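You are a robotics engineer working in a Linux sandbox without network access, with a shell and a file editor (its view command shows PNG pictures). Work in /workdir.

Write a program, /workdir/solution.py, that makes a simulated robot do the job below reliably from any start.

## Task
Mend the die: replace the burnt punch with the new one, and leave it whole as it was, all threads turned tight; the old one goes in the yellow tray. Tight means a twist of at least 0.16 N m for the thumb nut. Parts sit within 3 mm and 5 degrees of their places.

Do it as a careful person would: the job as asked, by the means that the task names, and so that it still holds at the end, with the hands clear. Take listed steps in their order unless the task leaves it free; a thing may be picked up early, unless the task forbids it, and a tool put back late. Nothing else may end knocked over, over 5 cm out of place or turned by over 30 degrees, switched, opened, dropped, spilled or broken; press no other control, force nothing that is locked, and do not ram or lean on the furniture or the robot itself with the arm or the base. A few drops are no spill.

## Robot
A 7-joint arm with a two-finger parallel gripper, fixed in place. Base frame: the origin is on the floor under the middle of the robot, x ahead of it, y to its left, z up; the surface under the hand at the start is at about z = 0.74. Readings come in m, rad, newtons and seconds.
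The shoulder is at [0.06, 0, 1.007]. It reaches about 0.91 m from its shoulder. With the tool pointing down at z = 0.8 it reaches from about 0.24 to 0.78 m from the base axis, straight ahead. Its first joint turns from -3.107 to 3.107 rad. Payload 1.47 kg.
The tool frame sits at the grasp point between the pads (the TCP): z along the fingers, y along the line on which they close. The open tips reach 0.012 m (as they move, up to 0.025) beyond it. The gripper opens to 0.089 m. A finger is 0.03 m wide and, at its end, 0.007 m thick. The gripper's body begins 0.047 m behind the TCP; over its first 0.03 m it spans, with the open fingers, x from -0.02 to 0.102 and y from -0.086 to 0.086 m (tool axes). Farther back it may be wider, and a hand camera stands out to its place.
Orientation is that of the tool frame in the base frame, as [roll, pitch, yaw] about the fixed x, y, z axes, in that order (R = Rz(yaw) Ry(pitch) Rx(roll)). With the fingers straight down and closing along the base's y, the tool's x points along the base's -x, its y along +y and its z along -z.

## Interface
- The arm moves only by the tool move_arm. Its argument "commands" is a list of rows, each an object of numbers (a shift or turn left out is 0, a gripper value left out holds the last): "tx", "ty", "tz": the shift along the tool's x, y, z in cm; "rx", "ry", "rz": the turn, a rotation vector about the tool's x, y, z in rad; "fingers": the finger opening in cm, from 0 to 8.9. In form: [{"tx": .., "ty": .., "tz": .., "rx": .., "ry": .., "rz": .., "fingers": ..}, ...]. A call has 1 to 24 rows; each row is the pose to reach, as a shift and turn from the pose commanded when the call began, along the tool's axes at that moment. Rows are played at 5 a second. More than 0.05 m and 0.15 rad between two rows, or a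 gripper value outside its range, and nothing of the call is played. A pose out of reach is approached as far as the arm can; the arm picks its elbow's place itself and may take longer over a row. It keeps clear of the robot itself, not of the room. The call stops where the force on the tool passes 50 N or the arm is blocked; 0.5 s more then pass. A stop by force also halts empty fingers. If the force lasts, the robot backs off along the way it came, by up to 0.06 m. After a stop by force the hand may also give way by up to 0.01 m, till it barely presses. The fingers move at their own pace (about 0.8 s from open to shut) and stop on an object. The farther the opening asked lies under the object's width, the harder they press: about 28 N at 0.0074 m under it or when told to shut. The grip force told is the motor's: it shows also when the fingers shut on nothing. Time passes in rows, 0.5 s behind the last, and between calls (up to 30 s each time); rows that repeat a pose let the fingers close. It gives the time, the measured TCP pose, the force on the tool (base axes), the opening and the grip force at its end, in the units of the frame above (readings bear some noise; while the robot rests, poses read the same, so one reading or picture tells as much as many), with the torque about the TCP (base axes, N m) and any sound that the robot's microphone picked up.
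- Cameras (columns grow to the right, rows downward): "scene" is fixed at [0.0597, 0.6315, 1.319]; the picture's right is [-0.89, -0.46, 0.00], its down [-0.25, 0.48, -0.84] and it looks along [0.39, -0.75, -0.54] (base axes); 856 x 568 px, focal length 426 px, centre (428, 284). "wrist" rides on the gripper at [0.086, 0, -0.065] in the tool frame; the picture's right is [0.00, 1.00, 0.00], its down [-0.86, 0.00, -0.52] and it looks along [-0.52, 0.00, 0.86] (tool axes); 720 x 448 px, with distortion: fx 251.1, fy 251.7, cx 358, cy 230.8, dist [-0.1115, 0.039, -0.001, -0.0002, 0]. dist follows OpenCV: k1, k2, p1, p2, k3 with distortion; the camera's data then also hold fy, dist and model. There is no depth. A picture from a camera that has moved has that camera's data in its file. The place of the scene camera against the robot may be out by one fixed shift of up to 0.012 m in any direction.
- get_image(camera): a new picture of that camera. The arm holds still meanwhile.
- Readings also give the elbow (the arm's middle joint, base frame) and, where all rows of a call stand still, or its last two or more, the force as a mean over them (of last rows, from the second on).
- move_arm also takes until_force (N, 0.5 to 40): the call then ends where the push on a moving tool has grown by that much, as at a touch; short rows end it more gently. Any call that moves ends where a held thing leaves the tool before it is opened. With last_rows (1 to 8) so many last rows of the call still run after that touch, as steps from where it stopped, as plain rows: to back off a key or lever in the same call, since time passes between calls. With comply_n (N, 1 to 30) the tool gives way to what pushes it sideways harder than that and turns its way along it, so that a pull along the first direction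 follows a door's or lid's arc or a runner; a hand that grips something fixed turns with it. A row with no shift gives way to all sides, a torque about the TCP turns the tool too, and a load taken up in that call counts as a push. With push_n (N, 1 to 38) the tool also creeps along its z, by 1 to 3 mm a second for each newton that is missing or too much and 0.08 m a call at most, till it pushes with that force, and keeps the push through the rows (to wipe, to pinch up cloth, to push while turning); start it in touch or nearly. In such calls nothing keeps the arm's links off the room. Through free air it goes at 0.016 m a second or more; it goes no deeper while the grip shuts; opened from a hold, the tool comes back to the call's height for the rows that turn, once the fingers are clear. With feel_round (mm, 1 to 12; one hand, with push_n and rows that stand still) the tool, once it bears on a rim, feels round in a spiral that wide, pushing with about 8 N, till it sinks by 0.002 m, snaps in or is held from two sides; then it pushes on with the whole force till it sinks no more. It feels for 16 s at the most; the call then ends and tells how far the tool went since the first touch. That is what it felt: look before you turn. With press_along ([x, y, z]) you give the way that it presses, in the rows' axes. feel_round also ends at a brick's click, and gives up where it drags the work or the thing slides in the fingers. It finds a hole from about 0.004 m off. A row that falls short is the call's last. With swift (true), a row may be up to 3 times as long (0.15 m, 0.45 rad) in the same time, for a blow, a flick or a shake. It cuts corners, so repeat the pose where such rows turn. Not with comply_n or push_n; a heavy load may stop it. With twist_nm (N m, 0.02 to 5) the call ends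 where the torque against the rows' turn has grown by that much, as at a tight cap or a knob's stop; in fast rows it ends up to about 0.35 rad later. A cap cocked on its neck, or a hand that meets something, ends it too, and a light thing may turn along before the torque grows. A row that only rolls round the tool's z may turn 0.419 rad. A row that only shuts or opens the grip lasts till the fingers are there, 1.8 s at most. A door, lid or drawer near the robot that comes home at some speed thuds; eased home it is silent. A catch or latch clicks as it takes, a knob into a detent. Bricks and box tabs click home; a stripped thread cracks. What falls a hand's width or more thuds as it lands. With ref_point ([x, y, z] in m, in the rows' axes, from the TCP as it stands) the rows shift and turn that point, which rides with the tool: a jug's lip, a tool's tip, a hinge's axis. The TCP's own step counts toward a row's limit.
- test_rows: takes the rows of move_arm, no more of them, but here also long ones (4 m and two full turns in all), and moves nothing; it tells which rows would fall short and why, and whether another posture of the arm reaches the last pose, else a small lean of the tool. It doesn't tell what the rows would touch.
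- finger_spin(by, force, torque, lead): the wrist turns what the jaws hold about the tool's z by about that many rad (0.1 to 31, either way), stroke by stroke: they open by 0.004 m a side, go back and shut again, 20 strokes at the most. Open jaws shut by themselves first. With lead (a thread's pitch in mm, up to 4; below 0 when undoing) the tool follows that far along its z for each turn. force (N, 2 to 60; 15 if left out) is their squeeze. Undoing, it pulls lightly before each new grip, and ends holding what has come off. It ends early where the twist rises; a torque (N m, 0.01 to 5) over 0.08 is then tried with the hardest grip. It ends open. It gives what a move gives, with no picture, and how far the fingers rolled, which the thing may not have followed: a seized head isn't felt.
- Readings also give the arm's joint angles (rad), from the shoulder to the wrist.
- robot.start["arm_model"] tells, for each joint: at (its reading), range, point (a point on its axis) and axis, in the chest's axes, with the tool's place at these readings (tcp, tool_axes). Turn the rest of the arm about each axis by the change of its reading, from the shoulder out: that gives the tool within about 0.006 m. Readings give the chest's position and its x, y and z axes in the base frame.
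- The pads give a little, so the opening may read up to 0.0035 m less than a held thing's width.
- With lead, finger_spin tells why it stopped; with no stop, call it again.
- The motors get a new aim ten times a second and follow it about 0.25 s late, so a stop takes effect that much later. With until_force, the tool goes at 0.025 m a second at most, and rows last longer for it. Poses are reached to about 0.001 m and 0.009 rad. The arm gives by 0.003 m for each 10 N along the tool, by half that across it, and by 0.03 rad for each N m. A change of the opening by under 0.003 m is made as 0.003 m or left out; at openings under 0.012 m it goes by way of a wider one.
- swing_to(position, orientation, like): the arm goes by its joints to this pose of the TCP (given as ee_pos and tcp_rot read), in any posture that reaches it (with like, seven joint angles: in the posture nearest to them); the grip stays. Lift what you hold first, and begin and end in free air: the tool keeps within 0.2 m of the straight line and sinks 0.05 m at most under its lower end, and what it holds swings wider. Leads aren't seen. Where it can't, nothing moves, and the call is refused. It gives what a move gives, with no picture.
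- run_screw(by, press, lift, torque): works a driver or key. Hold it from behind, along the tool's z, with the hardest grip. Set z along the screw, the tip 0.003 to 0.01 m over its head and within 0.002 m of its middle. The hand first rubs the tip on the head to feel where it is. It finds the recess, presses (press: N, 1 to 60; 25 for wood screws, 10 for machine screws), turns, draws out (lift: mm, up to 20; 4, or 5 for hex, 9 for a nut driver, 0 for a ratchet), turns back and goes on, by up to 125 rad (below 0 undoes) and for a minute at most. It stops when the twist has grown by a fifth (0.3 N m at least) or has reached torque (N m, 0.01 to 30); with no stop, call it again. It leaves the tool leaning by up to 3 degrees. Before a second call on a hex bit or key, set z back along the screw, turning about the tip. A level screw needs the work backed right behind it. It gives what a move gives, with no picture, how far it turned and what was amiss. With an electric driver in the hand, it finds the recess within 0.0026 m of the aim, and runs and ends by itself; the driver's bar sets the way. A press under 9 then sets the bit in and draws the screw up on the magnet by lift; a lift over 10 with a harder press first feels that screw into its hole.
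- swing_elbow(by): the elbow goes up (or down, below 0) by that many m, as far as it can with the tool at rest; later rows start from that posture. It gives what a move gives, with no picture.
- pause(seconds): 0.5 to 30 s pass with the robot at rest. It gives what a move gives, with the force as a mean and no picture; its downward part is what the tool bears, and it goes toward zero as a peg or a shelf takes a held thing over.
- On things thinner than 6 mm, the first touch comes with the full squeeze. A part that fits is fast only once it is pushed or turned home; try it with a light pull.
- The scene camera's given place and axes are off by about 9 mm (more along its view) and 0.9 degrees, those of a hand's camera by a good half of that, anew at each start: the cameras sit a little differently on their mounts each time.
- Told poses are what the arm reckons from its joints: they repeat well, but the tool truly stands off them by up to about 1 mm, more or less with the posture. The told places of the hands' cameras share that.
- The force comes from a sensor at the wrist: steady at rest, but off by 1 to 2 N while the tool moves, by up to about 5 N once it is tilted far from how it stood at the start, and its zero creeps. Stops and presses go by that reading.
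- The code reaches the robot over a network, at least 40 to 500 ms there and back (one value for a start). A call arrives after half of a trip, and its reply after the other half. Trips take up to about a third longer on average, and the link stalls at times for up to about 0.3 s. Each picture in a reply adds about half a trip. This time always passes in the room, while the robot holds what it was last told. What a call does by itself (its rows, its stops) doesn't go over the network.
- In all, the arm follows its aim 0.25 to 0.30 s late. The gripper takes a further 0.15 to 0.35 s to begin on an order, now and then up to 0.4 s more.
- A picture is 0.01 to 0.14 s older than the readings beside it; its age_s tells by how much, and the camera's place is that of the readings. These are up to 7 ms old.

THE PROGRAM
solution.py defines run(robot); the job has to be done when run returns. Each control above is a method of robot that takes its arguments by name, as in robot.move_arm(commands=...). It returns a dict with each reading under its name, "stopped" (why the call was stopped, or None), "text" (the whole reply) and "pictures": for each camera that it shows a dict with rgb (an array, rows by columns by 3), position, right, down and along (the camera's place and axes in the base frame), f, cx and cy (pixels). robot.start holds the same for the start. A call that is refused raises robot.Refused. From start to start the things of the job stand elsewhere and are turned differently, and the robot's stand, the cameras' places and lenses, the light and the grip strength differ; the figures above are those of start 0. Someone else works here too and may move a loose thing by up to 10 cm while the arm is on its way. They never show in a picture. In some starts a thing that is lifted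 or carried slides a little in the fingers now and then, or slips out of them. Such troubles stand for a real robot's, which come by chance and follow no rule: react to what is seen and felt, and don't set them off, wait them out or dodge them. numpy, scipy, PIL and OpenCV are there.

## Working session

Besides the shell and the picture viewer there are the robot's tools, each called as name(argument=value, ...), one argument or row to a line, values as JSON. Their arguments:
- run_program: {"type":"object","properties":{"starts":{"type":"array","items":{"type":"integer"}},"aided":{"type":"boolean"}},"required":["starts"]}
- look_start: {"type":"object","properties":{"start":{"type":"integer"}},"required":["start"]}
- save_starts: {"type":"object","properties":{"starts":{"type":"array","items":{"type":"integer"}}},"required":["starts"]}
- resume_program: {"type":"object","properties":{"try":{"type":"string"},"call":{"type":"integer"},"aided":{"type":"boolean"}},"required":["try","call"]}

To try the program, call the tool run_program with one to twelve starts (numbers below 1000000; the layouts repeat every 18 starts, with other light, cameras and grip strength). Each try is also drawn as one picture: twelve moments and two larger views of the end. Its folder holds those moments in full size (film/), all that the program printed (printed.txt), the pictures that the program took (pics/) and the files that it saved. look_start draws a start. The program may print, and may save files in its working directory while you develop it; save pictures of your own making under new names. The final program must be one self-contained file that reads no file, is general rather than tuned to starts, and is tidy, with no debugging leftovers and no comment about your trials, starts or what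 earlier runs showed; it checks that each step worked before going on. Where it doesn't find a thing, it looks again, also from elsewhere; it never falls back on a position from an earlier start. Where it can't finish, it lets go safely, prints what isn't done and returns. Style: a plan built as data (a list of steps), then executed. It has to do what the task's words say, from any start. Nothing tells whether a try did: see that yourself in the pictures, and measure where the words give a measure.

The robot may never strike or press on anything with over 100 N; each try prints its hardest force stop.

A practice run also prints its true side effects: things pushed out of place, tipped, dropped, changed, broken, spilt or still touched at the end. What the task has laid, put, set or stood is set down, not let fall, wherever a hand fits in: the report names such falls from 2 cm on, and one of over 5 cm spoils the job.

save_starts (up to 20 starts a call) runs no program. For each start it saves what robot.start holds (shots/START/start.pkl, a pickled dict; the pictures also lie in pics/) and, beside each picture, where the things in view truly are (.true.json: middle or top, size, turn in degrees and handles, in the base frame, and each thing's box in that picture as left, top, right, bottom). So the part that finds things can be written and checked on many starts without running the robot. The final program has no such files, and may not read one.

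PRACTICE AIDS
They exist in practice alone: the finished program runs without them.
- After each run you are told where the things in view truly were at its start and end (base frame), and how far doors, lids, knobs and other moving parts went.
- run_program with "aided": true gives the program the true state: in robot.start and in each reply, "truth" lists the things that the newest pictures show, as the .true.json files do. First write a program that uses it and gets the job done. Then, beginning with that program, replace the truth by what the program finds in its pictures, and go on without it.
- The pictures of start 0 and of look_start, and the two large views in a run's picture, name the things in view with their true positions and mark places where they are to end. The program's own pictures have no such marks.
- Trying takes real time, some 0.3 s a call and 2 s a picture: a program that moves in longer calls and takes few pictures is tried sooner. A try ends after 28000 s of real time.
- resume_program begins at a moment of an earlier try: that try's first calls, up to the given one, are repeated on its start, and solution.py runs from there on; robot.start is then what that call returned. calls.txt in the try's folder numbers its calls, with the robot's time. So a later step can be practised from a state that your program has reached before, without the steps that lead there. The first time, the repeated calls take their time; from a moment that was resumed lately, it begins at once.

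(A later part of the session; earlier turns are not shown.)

run_program(
  starts=[2,4,6,15,16,1],
  aided=true,
)

```text
start 2: the program ran to its end; ended at 2937 s after 1404 calls; force stops 0; side effects: none; picture: runs/027_start2/film.png
truly, at the start (base frame, m): flange pilot middle [0.61, 0.24, 0.775], turned -90.0 degrees; punch plate middle [0.61, 0.24, 0.832], turned -90.0 degrees; black backing bar middle [0.61, 0.24, 0.862], turned -90.0 degrees; blue top plate middle [0.61, 0.24, 0.874], turned -90.0 degrees; silver punch middle [0.61, 0.286, 0.828], turned -90.0 degrees; new punch middle [0.497, -0.005, 0.769], turned -99.0 degrees; die anvil middle [0.61, 0.286, 0.771], turned -90.0 degrees; die spring middle [0.61, 0.328, 0.797], turned -90.0 degrees; die anvil middle [0.61, 0.194, 0.771], turned -90.0 degrees; die spring middle [0.61, 0.152, 0.797], turned -90.0 degrees; thumb nut middle [0.61, 0.328, 0.891], turned -90.0 degrees; thumb nut middle [0.61, 0.152, 0.891], turned -90.0 degrees; burnt punch middle [0.61, 0.194, 0.828], turned -90.0 degrees; yellow tray top [0.598, 0.518, 0.744], turned -64.0 degrees
truly, at the end (base frame, m): flange pilot middle [0.61, 0.24, 0.775], turned -90.0 degrees; punch plate middle [0.61, 0.24, 0.832], turned -90.0 degrees; black backing bar middle [0.61, 0.24, 0.862], turned -90.0 degrees; blue top plate middle [0.61, 0.24, 0.874], turned -90.0 degrees; silver punch middle [0.61, 0.286, 0.828], turned -90.0 degrees; new punch middle [0.497, -0.005, 0.769], turned -99.0 degrees; die anvil middle [0.61, 0.286, 0.771], turned -90.0 degrees; die spring middle [0.61, 0.328, 0.797], turned -90.0 degrees; die anvil middle [0.61, 0.194, 0.771], turned -90.0 degrees; die spring middle [0.61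, 0.152, 0.797], turned -90.0 degrees; thumb nut middle [0.578, 0.322, 0.785], turned 25.0 degrees; thumb nut middle [0.4, 0.47, 0.749], turned -115.0 degrees; burnt punch middle [0.61, 0.194, 0.828], turned -90.0 degrees; yellow tray top [0.579, 0.586, 0.744], turned -43.0 degrees; yellow tray middle [0.579, 0.586, 0.757], turned -43.0 degrees
[197] take off the right thumb nut: the right thumb nut slipped out of the fingers
[397] take off the left thumb nut: the left thumb nut slipped out of the fingers
[1604] take off the left thumb nut: the left thumb nut was not found
[1821] take off the left thumb nut: the left thumb nut was not found
[2039] take off the left thumb nut: the left thumb nut was not found
[2269] take off the left thumb nut: the left thumb nut was not found
[2494] take off the left thumb nut: the left thumb nut was not found
[2718] take off the left thumb nut: the left thumb nut was not found
[2934] take off the left thumb nut: the left thumb nut was not found
[2934] Not done: take off the left thumb nut; take off the top plate; take off the backing bar; find the burnt punch; put the burnt punch in the tray; put the new punch in; put the backing bar back; put the top plate back; start the left thumb nut; turn the left thumb nut tight; start the right thumb nut; turn the right thumb nut tight; see that the burnt punch is still in the tray.

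start 4: the program ran to its end; ended at 1543 s after 702 calls; force stops 0; side effects: new punch was dropped, not set down; die top was dropped, not set down; die nut was dropped, not set down; picture: runs/027_start4/film.png
truly, at the start (base frame, m): flange pilot middle [0.71, 0.04, 0.775], turned -90.0 degrees; punch plate middle [0.71, 0.04, 0.832], turned -90.0 degrees; black backing bar middle [0.71, 0.04, 0.862], turned -90.0 degrees; blue top plate middle [0.71, 0.04, 0.874], turned -90.0 degrees; silver punch middle [0.71, 0.086, 0.828], turned -90.0 degrees; new punch middle [0.592, -0.16, 0.769], turned 72.0 degrees; die anvil middle [0.71, 0.086, 0.771], turned -90.0 degrees; die spring middle [0.71, 0.128, 0.797], turned -90.0 degrees; die anvil middle [0.71, -0.006, 0.771], turned -90.0 degrees; die spring middle [0.71, -0.048, 0.797], turned -90.0 degrees; thumb nut middle [0.71, 0.128, 0.891], turned -90.0 degrees; thumb nut middle [0.71, -0.048, 0.891], turned -90.0 degrees; burnt punch middle [0.71, -0.006, 0.828], turned -90.0 degrees; yellow tray top [0.749, 0.286, 0.744], turned -116.0 degrees; tape measure middle [0.51, -0.18, 0.773], turned -91.0 degrees
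truly, at the end (base frame, m): punch plate middle [0.71, 0.04, 0.832], turned -90.0 degrees; black backing bar middle [0.71, 0.04, 0.862], turned -90.0 degrees; blue top plate middle [0.71, 0.04, 0.874], turned -90.0 degrees; die spring middle [0.71, 0.128, 0.797], turned -90.0 degrees; die spring middle [0.71, -0.048, 0.797], turned -90.0 degrees; thumb nut middle [0.71, 0.128, 0.891], turned -3.0 degrees; thumb nut middle [0.71, -0.048, 0.891], turned -22.0 degrees; burnt punch middle [0.739, 0.264, 0.773], turned -42.0 degrees; yellow tray top [0.749, 0.286, 0.744], turned -116.0 degrees; yellow tray middle [0.749, 0.286, 0.757], turned -116.0 degrees
[302] take off the left thumb nut: the left thumb nut slipped out of the fingers
[348] take off the top plate: the top plate slipped out of the fingers
[379] take off the top plate: the top plate slipped out of the fingers
[448] take off the backing bar: the backing bar slipped out of the fingers
[518] put the burnt punch in the tray: the burnt punch slipped out of the fingers
[613] put the new punch in: the new punch slipped out of the fingers
[640] put the new punch in: the fingers met something on their way down
[670] put the new punch in: the fingers met something on their way down
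[748] put the new punch in: the new punch is not where it was
[994] put the top plate back: the top plate slipped out of the fingers
[1253] start the right thumb nut: the right thumb nut slipped out of the fingers
[1293] start the right thumb nut: the right thumb nut slipped out of the fingers
[1541] The die is mended.

start 6: the program ran to its end; ended at 1407 s after 645 calls; force stops 0; side effects: die nut was dropped, not set down; die nut was dropped, not set down; backing bar was dropped, not set down; picture: runs/027_start6/film.png
truly, at the start (base frame, m): flange pilot middle [0.601, -0.403, 0.775], turned -135.0 degrees; punch plate middle [0.601, -0.403, 0.832], turned -135.0 degrees; black backing bar middle [0.601, -0.403, 0.862], turned -135.0 degrees; blue top plate middle [0.601, -0.403, 0.874], turned -135.0 degrees; silver punch middle [0.633, -0.371, 0.828], turned -135.0 degrees; new punch middle [0.471, -0.408, 0.769], turned 11.0 degrees; die anvil middle [0.633, -0.371, 0.771], turned -135.0 degrees; die spring middle [0.663, -0.341, 0.797], turned -135.0 degrees; die anvil middle [0.568, -0.436, 0.771], turned -135.0 degrees; die spring middle [0.539, -0.465, 0.797], turned -135.0 degrees; thumb nut middle [0.663, -0.341, 0.891], turned -135.0 degrees; thumb nut middle [0.539, -0.465, 0.891], turned -135.0 degrees; burnt punch middle [0.568, -0.436, 0.828], turned -135.0 degrees; yellow tray top [0.827, -0.279, 0.744], turned -137.0 degrees; tape measure middle [0.304, -0.417, 0.773], turned -136.0 degrees
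truly, at the end (base frame, m): flange pilot middle [0.601, -0.403, 0.775], turned -135.0 degrees; punch plate middle [0.601, -0.403, 0.832], turned -135.0 degrees; black backing bar middle [0.601, -0.403, 0.862], turned -135.0 degrees; blue top plate middle [0.601, -0.403, 0.874], turned -135.0 degrees; silver punch middle [0.633, -0.371, 0.828], turned -135.0 degrees; new punch middle [0.569, -0.436, 0.828], turned 57.0 degrees; die anvil middle [0.633, -0.371, 0.771], turned -135.0 degrees; die spring middle [0.663, -0.341, 0.797], turned -135.0 degrees; die anvil middle [0.568, -0.436, 0.771], turned -135.0 degrees; die spring middle [0.539, -0.465, 0.797], turned -135.0 degrees; thumb nut middle [0.663, -0.341, 0.891], turned 166.0 degrees; thumb nut middle [0.539, -0.465, 0.891], turned -8.0 degrees; burnt punch middle [0.802, -0.291, 0.754], turned 85.0 degrees; yellow tray top [0.827, -0.279, 0.744], turned -137.0 degrees; yellow tray middle [0.827, -0.279, 0.757], turned -137.0 degrees; leaflet middle [0.847, -0.542, 0.873], turned -135.0 degrees
[175] take off the right thumb nut: the right thumb nut slipped out of the fingers
[471] take off the left thumb nut: the left thumb nut slipped out of the fingers
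[596] take off the backing bar: the backing bar slipped out of the fingers
[668] put the burnt punch in the tray: the burnt punch slipped out of the fingers
[758] put the new punch in: the new punch slipped out of the fingers
[862] put the backing bar back: the backing bar slipped out of the fingers
[1199] start the right thumb nut: the right thumb nut slipped out of the fingers
[1232] start the right thumb nut: the right thumb nut is not where it was
[1405] The die is mended.

start 15: the program ran to its end; ended at 1825 s after 944 calls; force stops 0; side effects: worn tray tipped; die nut on the floor; picture: runs/027_start15/film.png
truly, at the start (base frame, m): flange pilot middle [0.636, -0.368, 0.775], turned -135.0 degrees; punch plate middle [0.636, -0.368, 0.832], turned -135.0 degrees; black backing bar middle [0.636, -0.368, 0.862], turned -135.0 degrees; blue top plate middle [0.636, -0.368, 0.874], turned -135.0 degrees; silver punch middle [0.669, -0.335, 0.828], turned -135.0 degrees; new punch middle [0.423, -0.492, 0.769], turned 71.0 degrees; die anvil middle [0.669, -0.335, 0.771], turned -135.0 degrees; die spring middle [0.699, -0.306, 0.797], turned -135.0 degrees; die anvil middle [0.604, -0.4, 0.771], turned -135.0 degrees; die spring middle [0.574, -0.43, 0.797], turned -135.0 degrees; thumb nut middle [0.699, -0.306, 0.891], turned -135.0 degrees; thumb nut middle [0.574, -0.43, 0.891], turned -135.0 degrees; burnt punch middle [0.604, -0.4, 0.828], turned -135.0 degrees; yellow tray top [0.745, -0.148, 0.744], turned -159.0 degrees; tape measure middle [0.339, -0.382, 0.773], turned -136.0 degrees
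truly, at the end (base frame, m): flange pilot middle [0.636, -0.368, 0.775], turned -135.0 degrees; punch plate middle [0.636, -0.368, 0.832], turned -135.0 degrees; black backing bar middle [0.636, -0.368, 0.862], turned -135.0 degrees; blue top plate middle [0.636, -0.368, 0.874], turned -135.0 degrees; silver punch middle [0.669, -0.335, 0.828], turned -135.0 degrees; new punch middle [0.423, -0.492, 0.769], turned 71.0 degrees; die anvil middle [0.669, -0.335, 0.771], turned -135.0 degrees; die spring middle [0.699, -0.306, 0.797], turned -135.0 degrees; die anvil middle [0.604, -0.4, 0.771], turned -135.0 degrees; die spring middle [0.574, -0.43, 0.797], turned -135.0 degrees; thumb nut middle [0.679, -0.043, 0.749], turned 91.0 degrees; burnt punch middle [0.604, -0.4, 0.828], turned -135.0 degrees; yellow tray top [0.799, -0.042, 0.79], turned -161.0 degrees; yellow tray middle [0.795, -0.029, 0.79], turned -161.0 degrees
[324] take off the left thumb nut: the left thumb nut slipped out of the fingers
[1194] take off the left thumb nut: the arm was stopped on its way
[1234] take off the left thumb nut: the arm was stopped on its way
[1377] take off the left thumb nut: the arm was stopped on its way
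[1463] take off the left thumb nut: the arm was stopped on its way
[1504] take off the left thumb nut: the arm was stopped on its way
[1661] take off the left thumb nut: the arm was stopped on its way
[1822] take off the left thumb nut: the arm was stopped on its way
[1822] Not done: take off the left thumb nut; take off the top plate; take off the backing bar; find the burnt punch; put the burnt punch in the tray; put the new punch in; put the backing bar back; put the top plate back; start the left thumb nut; turn the left thumb nut tight; start the right thumb nut; turn the right thumb nut tight; see that the burnt punch is still in the tray.

start 16: the program ran to its end; ended at 1346 s after 573 calls; force stops 0; side effects: die top was dropped, not set down; backing bar was dropped, not set down; die nut was dropped, not set down; picture: runs/027_start16/film.png
truly, at the start (base frame, m): flange pilot middle [0.601, -0.332, 0.775], turned -135.0 degrees; punch plate middle [0.601, -0.332, 0.832], turned -135.0 degrees; black backing bar middle [0.601, -0.332, 0.862], turned -135.0 degrees; blue top plate middle [0.601, -0.332, 0.874], turned -135.0 degrees; silver punch middle [0.634, -0.3, 0.828], turned -135.0 degrees; die anvil middle [0.634, -0.3, 0.771], turned -135.0 degrees; die spring middle [0.663, -0.27, 0.797], turned -135.0 degrees; die anvil middle [0.568, -0.365, 0.771], turned -135.0 degrees; die spring middle [0.539, -0.395, 0.797], turned -135.0 degrees; thumb nut middle [0.663, -0.27, 0.891], turned -135.0 degrees; thumb nut middle [0.539, -0.395, 0.891], turned -135.0 degrees; burnt punch middle [0.568, -0.365, 0.828], turned -135.0 degrees; yellow tray top [0.748, -0.127, 0.744], turned -130.0 degrees; tape measure middle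 [0.304, -0.346, 0.773], turned -136.0 degrees; green solenoid valve middle [0.258, -0.576, 0.765], turned -133.0 degrees
truly, at the end (base frame, m): flange pilot middle [0.601, -0.332, 0.775], turned -135.0 degrees; punch plate middle [0.601, -0.333, 0.832], turned -135.0 degrees; black backing bar middle [0.602, -0.333, 0.862], turned -135.0 degrees; blue top plate middle [0.601, -0.332, 0.874], turned -135.0 degrees; silver punch middle [0.634, -0.301, 0.828], turned -135.0 degrees; new punch middle [0.569, -0.365, 0.828], turned -74.0 degrees; die anvil middle [0.634, -0.3, 0.771], turned -135.0 degrees; die spring middle [0.663, -0.27, 0.797], turned -135.0 degrees; die anvil middle [0.568, -0.365, 0.771], turned -135.0 degrees; die spring middle [0.539, -0.395, 0.797], turned -135.0 degrees; thumb nut middle [0.663, -0.27, 0.891], turned -97.0 degrees; thumb nut middle [0.539, -0.395, 0.891], turned -86.0 degrees; burnt punch middle [0.747, -0.127, 0.773], turned -102.0 degrees; yellow tray top [0.748, -0.127, 0.744], turned -130.0 degrees; yellow tray middle [0.748, -0.127, 0.757], turned -130.0 degrees
[317] take off the left thumb nut: the left thumb nut slipped out of the fingers
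[496] take off the top plate: the top plate slipped out of the fingers
[609] put the burnt punch in the tray: the burnt punch slipped out of the fingers
[775] put the backing bar back: the backing bar slipped out of the fingers
[913] put the top plate back: the top plate slipped out of the fingers
[1344] The die is mended.

start 1: the program ran to its end; ended at 1566 s after 609 calls; force stops 0; side effects: none; picture: runs/027_start1/film.png
truly, at the start (base frame, m): flange pilot middle [0.71, 0.04, 0.775], turned -90.0 degrees; punch plate middle [0.71, 0.04, 0.832], turned -90.0 degrees; black backing bar middle [0.71, 0.04, 0.862], turned -90.0 degrees; blue top plate middle [0.71, 0.04, 0.874], turned -90.0 degrees; silver punch middle [0.71, 0.086, 0.828], turned -90.0 degrees; new punch middle [0.783, -0.155, 0.769], turned -48.0 degrees; die anvil middle [0.71, 0.086, 0.771], turned -90.0 degrees; die spring middle [0.71, 0.128, 0.797], turned -90.0 degrees; die anvil middle [0.71, -0.006, 0.771], turned -90.0 degrees; die spring middle [0.71, -0.048, 0.797], turned -90.0 degrees; thumb nut middle [0.71, 0.128, 0.891], turned -90.0 degrees; thumb nut middle [0.71, -0.048, 0.891], turned -90.0 degrees; burnt punch middle [0.71, -0.006, 0.828], turned -90.0 degrees; yellow tray top [0.645, 0.259, 0.744], turned -66.0 degrees; tape measure middle [0.51, -0.18, 0.773], turned -91.0 degrees; yellow tray middle [0.645, 0.259, 0.757], turned -66.0 degrees
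truly, at the end (base frame, m): flange pilot middle [0.71, 0.04, 0.775], turned -90.0 degrees; punch plate middle [0.71, 0.04, 0.832], turned -90.0 degrees; black backing bar middle [0.71, 0.04, 0.862], turned -90.0 degrees; blue top plate middle [0.711, 0.04, 0.874], turned -90.0 degrees; silver punch middle [0.71, 0.086, 0.828], turned -90.0 degrees; new punch middle [0.711, -0.006, 0.828], turned -95.0 degrees; die anvil middle [0.71, 0.086, 0.771], turned -90.0 degrees; die spring middle [0.71, 0.128, 0.797], turned -90.0 degrees; die anvil middle [0.71, -0.006, 0.771], turned -90.0 degrees; die spring middle [0.71, -0.048, 0.797], turned -90.0 degrees; thumb nut middle [0.71, 0.128, 0.891], turned -118.0 degrees; thumb nut middle [0.71, -0.048, 0.891], turned -12.0 degrees; burnt punch middle [0.652, 0.26, 0.773], turned -25.0 degrees; yellow tray top [0.653, 0.26, 0.744], turned -64.0 degrees; yellow tray middle [0.653, 0.26, 0.757], turned -64.0 degrees
[220] take off the right thumb nut: the right thumb nut slipped out of the fingers
[440] take off the top plate: the top plate slipped out of the fingers
[474] take off the top plate: the top plate slipped out of the fingers
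[602] put the burnt punch in the tray: the burnt punch slipped out of the fingers
[712] put the new punch in: the new punch slipped out of the fingers
[818] put the backing bar back: the backing bar slipped out of the fingers
[932] put the top plate back: the top plate slipped out of the fingers
[1046] start the left thumb nut: the left thumb nut slipped out of the fingers
[1096] start the left thumb nut: the left thumb nut slipped out of the fingers
[1347] start the right thumb nut: the right thumb nut slipped out of the fingers
[1563] The die is mended.
```

```bash
cd /workdir; ls; ls dev dev/src; wc -l dev/src/*.py; cat dev/build.sh; cat dev/src/1_head.py dev/src/2_geom.py
```

```text
__pycache__
dev
pics
runs
shots
solution.py
start0
v
dev:
base.py
build.sh
col.py
drop.py
e1.py
e2.py
e3.py
ed.py
hook.py
kin.py
lay.py
lib.py
mont.py
old
planA.py
planB.py
src
t.py
t1.py
t10.py
t11.py
t12.py
t13.py
t14.py
t15.py
t16.py
t17.py
t18.py
t2.py
t3.py
t4.py
t5.py
t6.py
t7.py
t8.py
t9.py

dev/src:
1_head.py
2_geom.py
3_arm.py
4_vision.py
5_job.py
   86 dev/src/1_head.py
  145 dev/src/2_geom.py
  109 dev/src/3_arm.py
  261 dev/src/4_vision.py
  688 dev/src/5_job.py
 1289 total
#!/bin/bash
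# build.sh [extra line] [drop|-] [plan file]
cd /workdir; cat dev/src/*.py > solution.py; [ -n "$1" ] && echo "$1" >> solution.py; [ -n "$3" ] && cat dev/$3 >> solution.py; cat dev/hook.py >> solution.py; [ "$2" = drop ] && cat dev/drop.py >> solution.py; python -m py_compile solution.py && wc -l solution.py
"""Mend the clinch die: its burnt punch goes into the yellow tray and the new one takes its place.

The job is the list PLAN at the end of this file. Things are found with the hand camera, which is
first calibrated on the die's two thumb nuts. A step that fails is begun again from what is then
seen. Lengths are in m, angles in rad, forces in N.
"""
from dataclasses import dataclass, replace

import cv2
import numpy as np
from scipy.optimize import least_squares
from scipy.spatial.transform import Rotation


# ---------------------------------------------------------------- the things and the robot

@dataclass(frozen=True)
class Part:
    """A loose thing. Its frame stands at the middle of its foot, x along its length, z up."""
    name: str
    colour: str
    length: float
    width: float
    height: float
    grip: float = 0.0       # height of the TCP over its foot when it is taken
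    seat: float = 0.0       # height of its foot over the bench when it is in the die
    along: float = 0.0      # its place along the die
    holes: tuple = ()       # (x, radius) of each hole in the top face
    chamfer: float = 0.0
    shank: float = 0.0      # length of a punch's shank
    sharp: bool = True      # whether its outline shows well enough to be measured
    hub: float = 0.0        # height of a hub that stands on the top face
    ahead: float = 0.0      # x of the pads' middle when it is taken
    heel: tuple = ()        # if it has to be tipped up: x and z of its next foot, and the turn about y

    @property
    def round(self):
        return self.length == self.width


POST = 0.088                # from the die's middle to each guide post with its stud
SOCKET = 0.046              # from the die's middle to each punch
HEAD = 0.018                # height of a punch's head and of a nut
SHANK_RADIUS = 0.006
POST_HOLES = ((-POST, 0.0085), (POST, 0.0085))
NUT = Part('thumb nut', 'gold', 0.032, 0.032, HEAD, 0.027, 0.142, holes=((0.0, 0.004),), chamfer=0.0009)
RIGHT_NUT = replace(NUT, name='right thumb nut', along=-POST)
LEFT_NUT = replace(NUT, name='left thumb nut', along=POST)
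PLATE = Part('top plate', 'blue', 0.216, 0.048, 0.014, 0.0245, 0.127, holes=POST_HOLES)
BAR = Part('backing bar', 'black', 0.216, 0.032, 0.010, 0.0265, 0.117, holes=POST_HOLES)
NEW_PUNCH = Part('new punch', 'gold', 0.022, 0.022, 0.058, 0.068, 0.059, chamfer=0.0008, shank=0.040)
OLD_PUNCH = replace(NEW_PUNCH, name='burnt punch', colour='brown', sharp=False)
TRAY = Part('yellow tray', 'yellow', 0.140, 0.100, 0.035)
TRAY_FLOOR = 0.004

# The shapes of parts that have fallen over. On their sides they have the hub or shank toward -x.
NUT_ON_FACE = replace(NUT, height=0.014, hub=0.004, ahead=0.006, heel=(-0.016, 0.007, np.pi / 2))
NUT_ON_RIM = Part('thumb nut', 'gold', 0.014, 0.032, 0.016, 0.0265, sharp=False, ahead=0.009,
                  heel=(-0.011, 0.016, np.pi / 2))
LYING_PUNCH = Part('new punch', 'gold', HEAD, 0.022, 0.011, 0.0265, shank=0.040, sharp=False,
                   heel=(-0.049, 0.006, np.radians(83)))
ON_ITS_SIDE = {RIGHT_NUT: NUT_ON_RIM, LEFT_NUT: NUT_ON_RIM, NEW_PUNCH: LYING_PUNCH,
               OLD_PUNCH: replace(LYING_PUNCH, name='burnt punch', colour='brown', heel=())}

PUNCH_PLATE_TOP, STUD_TOP, DIE_TOP = 0.099, 0.1495, 0.160       # over the bench
THREAD_LEAD = 0.00125 / (2 * np.pi)                             # m per rad
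TIGHT = 0.28                                                    # N m; 0.16 is asked for
# Where each part is laid aside if there is room, in the die's frame; none is carried over another.
BERTHS = {PLATE: (0, 0.23), BAR: (0, 0.145), RIGHT_NUT: (0.25, 0.17), LEFT_NUT: (0.17, 0.16),
          NEW_PUNCH: (-0.17, 0.14), OLD_PUNCH: (0.24, 0.14)}

BENCH = 0.74                # roughly; the true height is felt
SHOULDER = np.array([0.06, 0.0, 1.007])
WRIST_BACK, WRIST_ASIDE = 0.2469, 0.076     # the wrist's joint, seen from the TCP
SPAN = 0.640                # shoulder to wrist, with the elbow not quite straight
MAX_ROLL = 2.65             # of the last joint, either way
CAMERA_OUT = 0.086          # along the tool's x
FINGER_TIP, FINGER_HALF = 0.025, 0.015
PAD_DEPTH = 0.018           # from the TCP to where the pads bear on a part
ATTEMPTS = 8


class Trouble(Exception):
    """A step has not worked."""


# ---------------------------------------------------------------- poses (4 x 4 matrices)

def moved(x=0.0, y=0.0, z=0.0):
    pose = np.eye(4)
    pose[:3, 3] = x, y, z
    return pose


def turned(x=0.0, y=0.0, z=0.0):
    pose = np.eye(4)
    pose[:3, :3] = cv2.Rodrigues(np.array([x, y, z], float))[0]
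    return pose


def rotvec(pose):
    return Rotation.from_matrix(pose[:3, :3]).as_rotvec()


def inverse(pose):
    return np.linalg.inv(pose)


def carry(pose, points):
    """Points of the pose's own frame, in the outer frame."""
    return np.asarray(points, float) @ pose[:3, :3].T + pose[:3, 3]


def place_of(pose):
    return pose[:3, 3].copy()


def upright(place, yaw=0.0):
    return moved(*place) @ turned(z=yaw)


def pointing_down(place, yaw, pitch=0.0):
    """A tool pose. A positive pitch swings the fingers toward the camera's side."""
    return upright(place, yaw) @ turned(x=np.pi) @ turned(y=pitch)


def leaned(pose, lean):
    """The pose, turned about its own origin by a rotation vector in base axes."""
    result = turned(*lean) @ pose
    result[:3, 3] = pose[:3, 3]
    return result


def at_height(pose, z):
    return moved(z=z - pose[2, 3]) @ pose


def heading(pose):
    return np.arctan2(pose[1, 0], pose[0, 0])


def distance(a, b):
    """Between two poses, seen from above."""
    return np.linalg.norm(a[:2, 3] - b[:2, 3])


def wrap(angle):
    return (angle + np.pi) % (2 * np.pi) - np.pi


def bearing(place):
    """The direction in which a place lies from the shoulder."""
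    return np.arctan2(place[1] - SHOULDER[1], place[0] - SHOULDER[0])


def radius(place):
    return np.hypot(place[..., 0] - SHOULDER[0], place[..., 1] - SHOULDER[1])


def yaw_and_lean(tool):
    """Splits a tool pose into a yaw and a lean from straight down."""
    axis = np.cross([0, 0, -1], tool[:3, 2])
    size = np.linalg.norm(axis)
    lean = axis * np.arctan2(size, -tool[2, 2]) / max(size, 1e-9)
    return heading(leaned(tool, -lean)), lean


def tilt(tool):
    return np.linalg.norm(yaw_and_lean(tool)[1])


def roll_of(tool):
    """The angle of the last joint at a tool pose."""
    return wrap(bearing(tool[:3, 3]) - yaw_and_lean(tool)[0])


def span(tool):
    """How far the arm has to stretch for a tool pose."""
    axis = tool[:3, 2]
    wrist = tool[:3, 3] - WRIST_BACK * axis - SHOULDER
    along = wrist @ axis
    return np.hypot(along, np.linalg.norm(wrist - along * axis) - WRIST_ASIDE)


def within_reach(tool):
    """The tool pose, leaning outward as far as the arm needs it."""
    way = bearing(tool[:3, 3])
    for _ in range(200):
        if span(tool) <= SPAN:
            return tool
        tool = leaned(tool, 0.004 * np.array([np.sin(way), -np.cos(way), 0]))
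    raise Trouble('a place is out of reach')


def finger_tip(opening):
    """How far the tips stand out beyond the TCP; the fingers swing on links."""
    return np.sqrt(0.055 ** 2 - (opening / 2 - 0.009) ** 2) - 0.030


def grasp(part, pitch=0.0):
    """The tool's pose on a part, in the part's frame; a pitch does not bring the tips lower."""
    tool = pointing_down((part.ahead, 0, part.grip - PAD_DEPTH), 0.0, pitch) @ moved(z=-PAD_DEPTH)
    tips = tool[2, 3] - FINGER_TIP * np.cos(pitch) - FINGER_HALF * abs(np.sin(pitch))
    return moved(z=max(0.0, part.grip - FINGER_TIP - 0.001 - tips)) @ tool


def between_pads(shape, pose):
    """A part's pose in the tool's frame once the pads have squared it up: x, z and pitch remain."""
    pitch = np.arctan2(-pose[0, 2], -pose[2, 2])
    ends_swapped = pose[1, 1] > 0 and not shape.round
    return moved(x=pose[0, 3], z=pose[2, 3]) @ turned(y=pitch) @ turned(x=np.pi) @ turned(z=np.pi * ends_swapped)


def spun(pose, count):
    """The pose in so many turns about its own z."""
    return [pose @ turned(z=2 * np.pi * k / count) for k in range(count)]


def hand_points(opening):
    """Points on the outside of the hand, in the tool's frame, and the gap that each should keep."""
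    half = 0.06 + 0.3 * opening
    points = [(x, y, -0.047) for x in np.linspace(-0.02, 0.102, 9) for y in np.linspace(-half, half, 11)]
    points += [(0.11, y, -0.075) for y in (-0.04, 0, 0.04)]
    points += [(0.045 * np.cos(a), 0.06 * np.sin(a), z) for a in np.arange(12) * np.pi / 6 for z in (-0.077, -0.12, -0.17)]
    for z, thickness in ((finger_tip(opening), 0.008), (0.0, 0.014), (-0.015, 0.025), (-0.03, 0.04)):
        points += [(x, side * (opening / 2 + y), z)
                   for x in (-FINGER_HALF, 0, FINGER_HALF) for side in (-1, 1) for y in (0, thickness)]
    points = np.array(points)
    return points, np.interp(-points[:, 2], (-0.02, 0.047), (0.0, 0.014))
```

```bash
cd /workdir; cat dev/src/3_arm.py dev/src/4_vision.py
```

```text
# ---------------------------------------------------------------- the arm

class Arm:
    """Moves the tool to poses of the base frame; `aim` is the pose that was last commanded."""

    def __init__(self, robot):
        self.robot = robot
        self.held = None
        self.read(robot.start)
        self.aim = self.pose

    def read(self, reply):
        self.pose = moved(*reply['ee_pos'])
        self.pose[:3, :3] = Rotation.from_euler('xyz', reply['tcp_rot']).as_matrix()
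        self.opening = reply['opening']
        self.joints = reply['joint angles']
        self.force = np.array(reply['ft_force'])
        self.twist = np.dot(reply['wrist_torque'], -self.pose[:3, 2])

    def play(self, steps, fingers=None, **options):
        """Plays rows of (shift, turn) in tool axes. Tells whether the call was stopped."""
        rows = [dict(zip(('tx', 'ty', 'tz', 'rx', 'ry', 'rz'), map(float, [*(100 * shift), *turn])))
                for shift, turn in steps]
        if fingers is not None:
            rows = [dict(row, fingers=100 * fingers) for row in rows]
        reply = self.robot.move_arm(commands=rows, **options)
        self.read(reply)
        return bool(reply['stopped'])

    def has_lost_hold(self):
        return self.held is not None and self.opening < self.held.width - 0.006

    def follow(self, poses, fingers=None, **options):
        """Goes through the poses, one to a row. Tells whether it was stopped on the way."""
        for first in range(0, len(poses), 20):
            stretch, start = poses[first:first + 20], self.aim
            steps = [inverse(start) @ pose for pose in stretch]
            stopped = self.play([(step[:3, 3], rotvec(step)) for step in steps], fingers, **options)
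            stopped = stopped or np.linalg.norm(place_of(self.pose) - place_of(stretch[-1])) > 0.01
            self.aim = self.stopping_place(start, stretch[-1]) if stopped else stretch[-1]
            if self.has_lost_hold():
                raise Trouble(f'the {self.held.name} slipped out of the fingers')
            if stopped:
                return True
        return False

    def stopping_place(self, start, end):
        """What stays commanded after a stop: on a straight line, the point that the tool reached."""
        way = place_of(end) - place_of(start)
        share = way @ (place_of(self.pose) - place_of(start)) / max(way @ way, 1e-12)
        pose = moved(*(share * way)) @ start
        off = inverse(pose) @ self.pose
        straight = np.linalg.norm(off[:3, 3]) < 0.003 and np.linalg.norm(rotvec(off)) < 0.02
        return pose if straight else self.pose

    def route(self, goal, step):
        """Poses from the aim to the goal, eased at both ends, turning the way the last joint can."""
        (yaw, lean), (_, last_lean) = yaw_and_lean(self.aim), yaw_and_lean(goal)
        here, there = place_of(self.aim), place_of(goal)
        roll = self.joints[6] + wrap(roll_of(self.aim) - self.joints[6])
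        turn = bearing(there) - bearing(here) - (roll_of(goal) - roll)
        count = 2 + int(max(np.linalg.norm(there - here) / step, abs(turn) / 0.13))
        while True:
            speed = np.minimum(np.minimum(np.arange(1, count + 1), np.arange(count, 0, -1)), 3)
            poses = [within_reach(leaned(pointing_down(here + t * (there - here), yaw + t * turn),
                                         lean + t * (last_lean - lean)))
                     for t in np.cumsum(speed) / speed.sum()]
            steps = [inverse(a) @ b for a, b in zip([self.aim] + poses, poses)]
            if all(np.linalg.norm(s[:3, 3]) <= step and np.linalg.norm(rotvec(s)) <= 0.13 for s in steps):
                return poses
            count += 1 + count // 10

    def go(self, goal, fingers=None, step=0.045, **options):
        """A move through free air. The reading at its end corrects the reckoning of the aim."""
        poses = self.route(goal, step)
        if self.follow(poses + poses[-1:], fingers, **options):
            raise Trouble('the arm was stopped on its way')
        off = inverse(self.aim) @ self.pose
        self.aim = self.aim @ moved(*(0.5 * off[:3, 3])) @ turned(*(0.2 * rotvec(off)))

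    def creep(self, z, force, step=0.002):
        """Straight up or down to a height. Tells whether it met a resistance of `force` before."""
        heights = np.linspace(self.aim[2, 3], z, 2 + int(abs(z - self.aim[2, 3]) / step))[1:]
        return self.follow([at_height(self.aim, height) for height in heights], until_force=force)

    def roll(self, angle, place, rate=0.41, **options):
        """Rolls about the tool's z (clockwise from above) while the TCP goes to a place close by."""
        shift = carry(inverse(self.aim), place)
        count = 1 + int(abs(angle) / rate)
        stopped = self.play([(t * shift, (0, 0, t * angle)) for t in np.arange(1, count + 1) / count],
                            **options)
        self.aim = self.pose if stopped else self.aim @ moved(*shift) @ turned(z=angle)
        return stopped

    def fingers(self, opening):
        self.play([(np.zeros(3), np.zeros(3))] * 2, opening)

    def unwind(self):
        """Brings the elbow back over the middle, if the arm can; the tool ends where it is."""
        like = [bearing(place_of(self.aim)), 0.3, 0.0, 1.7, 0.0, 1.2 - 1.6 * tilt(self.aim), roll_of(self.aim)]
        try:
            self.read(self.robot.swing_to(
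                position=place_of(self.aim).tolist(), like=[float(angle) for angle in like],
                orientation=Rotation.from_matrix(self.aim[:3, :3]).as_euler('xyz').tolist()))
        except self.robot.Refused:
            return
        self.aim = self.pose


# ---------------------------------------------------------------- the hand camera

def ramp(value, low, high):
    return np.clip((value - low) / (high - low), 0, 1).astype(np.float32)


def told_camera(picture):
    pose = moved(*picture['position'])
    axes = np.column_stack([picture['right'], picture['down'], picture['along']])
    pose[:3, :3] = Rotation.from_matrix(axes).as_matrix()
    return pose


def grid(middle, reach, cell):
    """The (x, y) of the cells of a square map round a place."""
    steps = cell * np.arange(-int(reach / cell), int(reach / cell) + 1)
    return np.stack(np.meshgrid(middle[0] + steps, middle[1] + steps), -1)


class View:
    """A picture, with the camera's pose, the tool's pose and maps of its colours."""

    def __init__(self, picture, told_mount, mount, opening):
        self.tool = told_camera(picture) @ inverse(told_mount)
        self.mount, self.opening = mount, opening
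        self.focal = np.array([picture['f'], picture.get('fy', picture['f'])])
        self.centre = np.array([picture['cx'], picture['cy']])
        self.dist = picture.get('dist', np.zeros(5))
        rgb = np.asarray(picture['rgb'], np.float32)
        r, g, b = cv2.split(cv2.GaussianBlur(rgb, (0, 0), 0.7))
        self.brightness = (r + g + b) / 3
        # Images in which a part of that colour is brighter than what lies round it.
        self.contrast = {'gold': np.minimum(r - b, 3 * b) + 0.3 * r, 'yellow': r - b, 'blue': b - r,
                         'black': np.minimum(2 * (r - g), (100 - self.brightness) / 2)}
        r, g, b = cv2.split(cv2.GaussianBlur(rgb, (0, 0), 1.0) + 3)
        # How surely each pixel has that colour.
        warmth, orange = (r - b) / r, (r - g) / np.maximum(r - b, 1)
        yellow = ramp(warmth, 0.36, 0.5) * ramp(r - b, 12, 20)
        glare = ramp(g, 190, 210) * ramp(r - g, 20, 12) * ramp(g - b, 10, 25)
        self.colour = {
            'yellow': yellow,
            'gold': np.maximum(yellow * ramp(warmth, 0.92, 0.85) * ramp(orange, 0.58, 0.48), glare),
            'brown': ramp((r - g) / r, 0.13, 0.2) * ramp(r, 125, 100) * ramp(warmth, 0.68, 0.55),
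            'blue': ramp((b - np.maximum(r, g)) / b, 0.15, 0.3),
            'green': ramp((g - np.maximum(r, b)) / g, 0.0, 0.06) * ramp(g - r, 55, 45),
            'black': (ramp((g - r) / g, 0.07, 0.01) * ramp(g, 125, 100)
                      * ramp(np.abs(r - b) / np.maximum(r, b), 0.48, 0.34))}

    @property
    def camera(self):
        return self.tool @ self.mount

    def project(self, points):
        local = carry(inverse(self.camera), points)
        x, y = np.moveaxis(local[..., :2] / np.maximum(local[..., 2:], 1e-3), -1, 0)
        k1, k2, p1, p2, k3 = self.dist
        rr = np.minimum(x * x + y * y, 9)
        radial = 1 + rr * (k1 + rr * (k2 + rr * k3))
        bent = np.stack([x * radial + 2 * p1 * x * y + p2 * (rr + 2 * x * x),
                         y * radial + 2 * p2 * x * y + p1 * (rr + 2 * y * y)], -1)
        return bent * self.focal + self.centre

    def shows(self, points):
        """Which points are in the picture and not hidden by the hand."""
        pixels = self.project(points)
        free = np.all((pixels > 3) & (pixels < np.array(self.brightness.shape[::-1]) - 4), -1)
        eye = place_of(self.mount)
        ray = carry(inverse(self.tool), points) - eye
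        free &= ray[..., 0] > -2.2 * ray[..., 2]
        for x in (-FINGER_HALF, 0, FINGER_HALF):
            share = (x - eye[0]) / np.minimum(ray[..., 0], -1e-6)
            aside = np.abs(eye[1] + share * ray[..., 1]) - self.opening / 2
            back = finger_tip(self.opening) + 0.001 - (eye[2] + share * ray[..., 2])
            free &= ~((share < 1) & (back > 0) & (aside > -0.001) & (aside < 0.012 + 0.3 * back))
        return free

    @staticmethod
    def pick(image, pixels):
        pixels = np.clip(pixels, -9, 9999).astype(np.float32)
        return cv2.remap(image, pixels[..., 0], pixels[..., 1], cv2.INTER_LINEAR)

    def share(self, colour, points):
        """What share of the points shows a colour."""
        return np.mean(self.pick(self.colour[colour], self.project(points[None])))

    def map(self, image, cells, z):
        """The image as it falls on map cells at a height; 0 where they can't be seen."""
        points = np.dstack([cells, np.full(cells.shape[:2], z)])
        return self.pick(image, self.project(points)) * self.shows(points)


def footprint(shape, yaw, cell):
    """A small map of the distance from the shape's outline, negative inside."""
    tail = 0.0 if shape.round else shape.shank
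    x, y = np.moveaxis(grid((0, 0), np.hypot(shape.length, shape.width) / 2 + tail + 0.015, cell), -1, 0)
    if shape.round:
        return np.hypot(x, y) - shape.width / 2
    along, across = x * np.cos(yaw) + y * np.sin(yaw), y * np.cos(yaw) - x * np.sin(yaw)
    gap = np.maximum(np.abs(along) - shape.length / 2, np.abs(across) - shape.width / 2)
    if tail:
        gap = np.minimum(gap, np.maximum(np.abs(along + (tail + shape.length / 2) / 2) - (tail + shape.length / 2) / 2,
                                         np.abs(across) - SHANK_RADIUS))
    return gap


def spot(view, shape, foot, middle, reach, least):
    """Poses near a place where the view has a patch of the shape's colour and outline, with their
    scores, best first."""
    cell = max(0.0015 if shape.length < 0.1 else 0.003, reach / (200 if shape.round else 100))
    cells = grid(middle, reach + shape.length / 2 + shape.shank + 0.015, cell)
    colour = view.map(view.colour[shape.colour], cells, foot + shape.height)
    yaws = [0.0] if shape.round else np.arange(90 if shape.shank else 45) * np.pi / 45
    scores = []
    for yaw in yaws:
        gap = footprint(shape, yaw, cell)
        inside, around = gap < -0.002, (gap > 0.002) & (gap < 0.012)
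        kernel = (inside / inside.sum() - around / around.sum()).astype(np.float32)
        scores.append(cv2.filter2D(colour, -1, kernel, borderType=cv2.BORDER_CONSTANT))
    score, best_yaw = np.max(scores, 0), np.argmax(scores, 0)
    score[np.linalg.norm(cells - middle[:2], axis=-1) > reach] = 0
    found = []
    while score.max() > least and len(found) < 10:
        peak = np.unravel_index(score.argmax(), score.shape)
        found.append((upright((*cells[peak], foot), yaws[best_yaw[peak]]), score[peak]))
        score[np.linalg.norm(cells - cells[peak], axis=-1) < 0.7 * (shape.length + shape.shank)] = 0
    return found


def ring(x, z, size, count):
    """Points of a level circle and their outward directions."""
    angles = np.arange(count) * 2 * np.pi / count
    outward = np.column_stack([np.cos(angles), np.sin(angles), np.zeros(count)])
    return np.array([x, 0, z]) + size * outward, outward


def outline(part, eye):
    """The edges that a camera at `eye` (in the part's frame) sees sharply: points and directions."""
    if part.round:
        points, outward = ring(0, part.height, part.width / 2 - part.chamfer, 48)
        sight = (eye - points) / np.linalg.norm(eye - points, axis=1, keepdims=True)
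        sharp = np.sum(sight * outward, 1) < 0.25      # the chamfer glints on the near side
        edges = [(points[sharp], outward[sharp])]
    else:
        edges = []
        for side in (-1, 1):
            edges.append(([(x, side * part.width / 2, part.height)
                           for x in np.linspace(-0.47, 0.47, 30) * part.length], [(0, side, 0)] * 30))
            edges.append(([(side * part.length / 2, y, part.height)
                           for y in np.linspace(-0.4, 0.4, 12) * part.width], [(side, 0, 0)] * 12))
    for x, size in part.holes:
        points, outward = ring(x, part.height + part.hub, size, 32 if part.round else 16)
        edges.append((points, -outward))
    return np.vstack([edge[0] for edge in edges]), np.vstack([edge[1] for edge in edges])


def find_edges(view, image, points, outward, reach):
    """Where the image falls off most steeply near each point: pixel, direction, scale, clearness."""
    pixels = view.project(points)
    along = view.project(points + 1e-4 * np.cross([0, 0, 1], outward)) - pixels
    across = (view.project(points + 1e-4 * outward) - pixels) / 1e-4
    normal = along[:, ::-1] * [1, -1] / np.linalg.norm(along, axis=1, keepdims=True)
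    scale = np.sum(normal * across, 1)
    normal, scale = normal * np.sign(scale)[:, None], np.abs(scale)
    window = np.maximum(reach * scale, 2.0)
    steps = np.arange(-int(window.max()) - 2, int(window.max()) + 2.1, 0.5)
    profile = view.pick(image, pixels[:, None] + steps[:, None] * normal[:, None])
    fall, steps = profile[:, :-4] - profile[:, 4:], steps[2:-2]
    best = np.argmax(np.where(np.abs(steps) <= window[:, None], fall, -np.inf)[:, 1:-1], 1) + 1
    before, peak, after = (fall[np.arange(len(best)), best + k] for k in (-1, 0, 1))
    offset = steps[best] + 0.5 * np.clip(0.5 * (after - before) / np.maximum(2 * peak - before - after, 1e-6), -1, 1)
    return pixels + offset[:, None] * normal, normal, scale, peak > 6


def fit(view, part, guess, free, reach=0.004):
    """Lays the part's outline on the picture's edges. `free` names what may change: x, y, z, pitch
    and yaw in the part's own frame. Gives the pose and the share of the outline that was met; for a
    plate, of its sides or of its holes and ends, whichever is less."""
    axes = [('x', 'y', 'z', 'roll', 'pitch', 'yaw').index(name) for name in free.split()]
    top = moved(z=part.height)

    def pose_for(values):
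        change = np.zeros(6)
        change[axes] = values
        return guess @ top @ moved(*(change[:3] / 1000)) @ turned(*(change[3:] / 100)) @ inverse(top)

    values = np.zeros(len(axes))
    for window in (reach, reach / 2, reach / 4, reach / 4):
        pose = pose_for(values)
        points, outward = outline(part, carry(inverse(pose), place_of(view.camera)))
        shown = view.shows(carry(pose, points))
        if shown.sum() < 12:
            return guess, 0.0
        points, outward = points[shown], outward[shown]
        edge, normal, scale, clear = find_edges(view, view.contrast[part.colour], carry(pose, points),
                                                outward @ pose[:3, :3].T, window)

        def misses(values):
            return np.sum((view.project(carry(pose_for(values), points)) - edge) * normal, 1)

        values = least_squares(lambda v: np.append(misses(v) * clear, 0.02 * v), values,
                               loss='cauchy', f_scale=max(0.5, 0.3 * window * np.median(scale))).x
    left = misses(values)
    bleed = np.clip(np.median(left), -1.2, 0)       # a glaring face looks larger than it is
    met = clear & (np.abs(left - bleed) < np.maximum(0.8, 0.0006 * scale))
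    sides = np.abs(outward[:, 0]) < 1e-6
    groups = [met] if part.round else [met[sides], met[~sides]]
    return pose_for(values), min(group.sum() / max(len(group), 8) for group in groups)


def hub_is_up(view, pose):
    """Whether a slanting view shows the dark side of a hub across a nut's face."""
    pose, _ = fit(view, replace(NUT, holes=()), pose, 'x y')
    eye = carry(inverse(pose), place_of(view.camera)) * (1, 1, 0)
    line = carry(pose, np.outer(np.linspace(0.0035, 0.012, 18), eye / np.linalg.norm(eye)) + (0, 0, HEAD))
    shade = view.pick(view.brightness, view.project(line[None]))[0]
    flanks = np.minimum(np.maximum.accumulate(shade), np.maximum.accumulate(shade[::-1])[::-1])
    return np.any(shade < 0.75 * flanks)


def hub_is_ahead(view, pose):
    """Whether a nut on its rim, seen from above, stands out more toward +x in the middle than at its edges."""
    xs, middles = np.linspace(-0.018, 0.018, 37), []
    for ys in ((-0.004, 0, 0.004), (-0.013, -0.0115, 0.0115, 0.013)):
        gold = np.array([view.share('gold', carry(pose, [(x, y, 0.024) for y in ys])) for x in xs])
        middles.append(gold @ xs / max(gold.sum(), 1e-6))
    return middles[0] > middles[1]


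class Floor:
    """A map of the bench from one view: how far each cell is from anything that is not bare bench."""
    CELL = 0.003

    def __init__(self, view, middle, reach, z):
        self.cells = grid(middle, reach, self.CELL)
        green = cv2.blur(view.map(view.colour['green'], self.cells, z), (3, 3))
        self.bare = np.pad(green[1:-1, 1:-1] > 0.4, 1)

    def claim(self, pose, length, width, bare=False):
        local = carry(inverse(pose), np.dstack([self.cells, np.zeros(self.bare.shape)]))
        self.bare[(np.abs(local[..., 0]) < length / 2) & (np.abs(local[..., 1]) < width / 2)] = bare

    def room(self):
        """A function that gives the free room round points."""
        free = self.CELL * cv2.distanceTransform(self.bare.astype(np.uint8), cv2.DIST_L2, 5)

        def room_at(points):
            index = np.rint((points[..., :2] - self.cells[0, 0]) / self.CELL).astype(int)
            index = np.clip(index, 0, len(free) - 1)
            return free[index[..., 1], index[..., 0]]
        return room_at


@dataclass
class Sighting:
    """A part as it was seen: the shape of its posture, that shape's pose, and how sure this is."""
    shape: Part
    pose: np.ndarray
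    view: View = None
    score: float = 0.0
```

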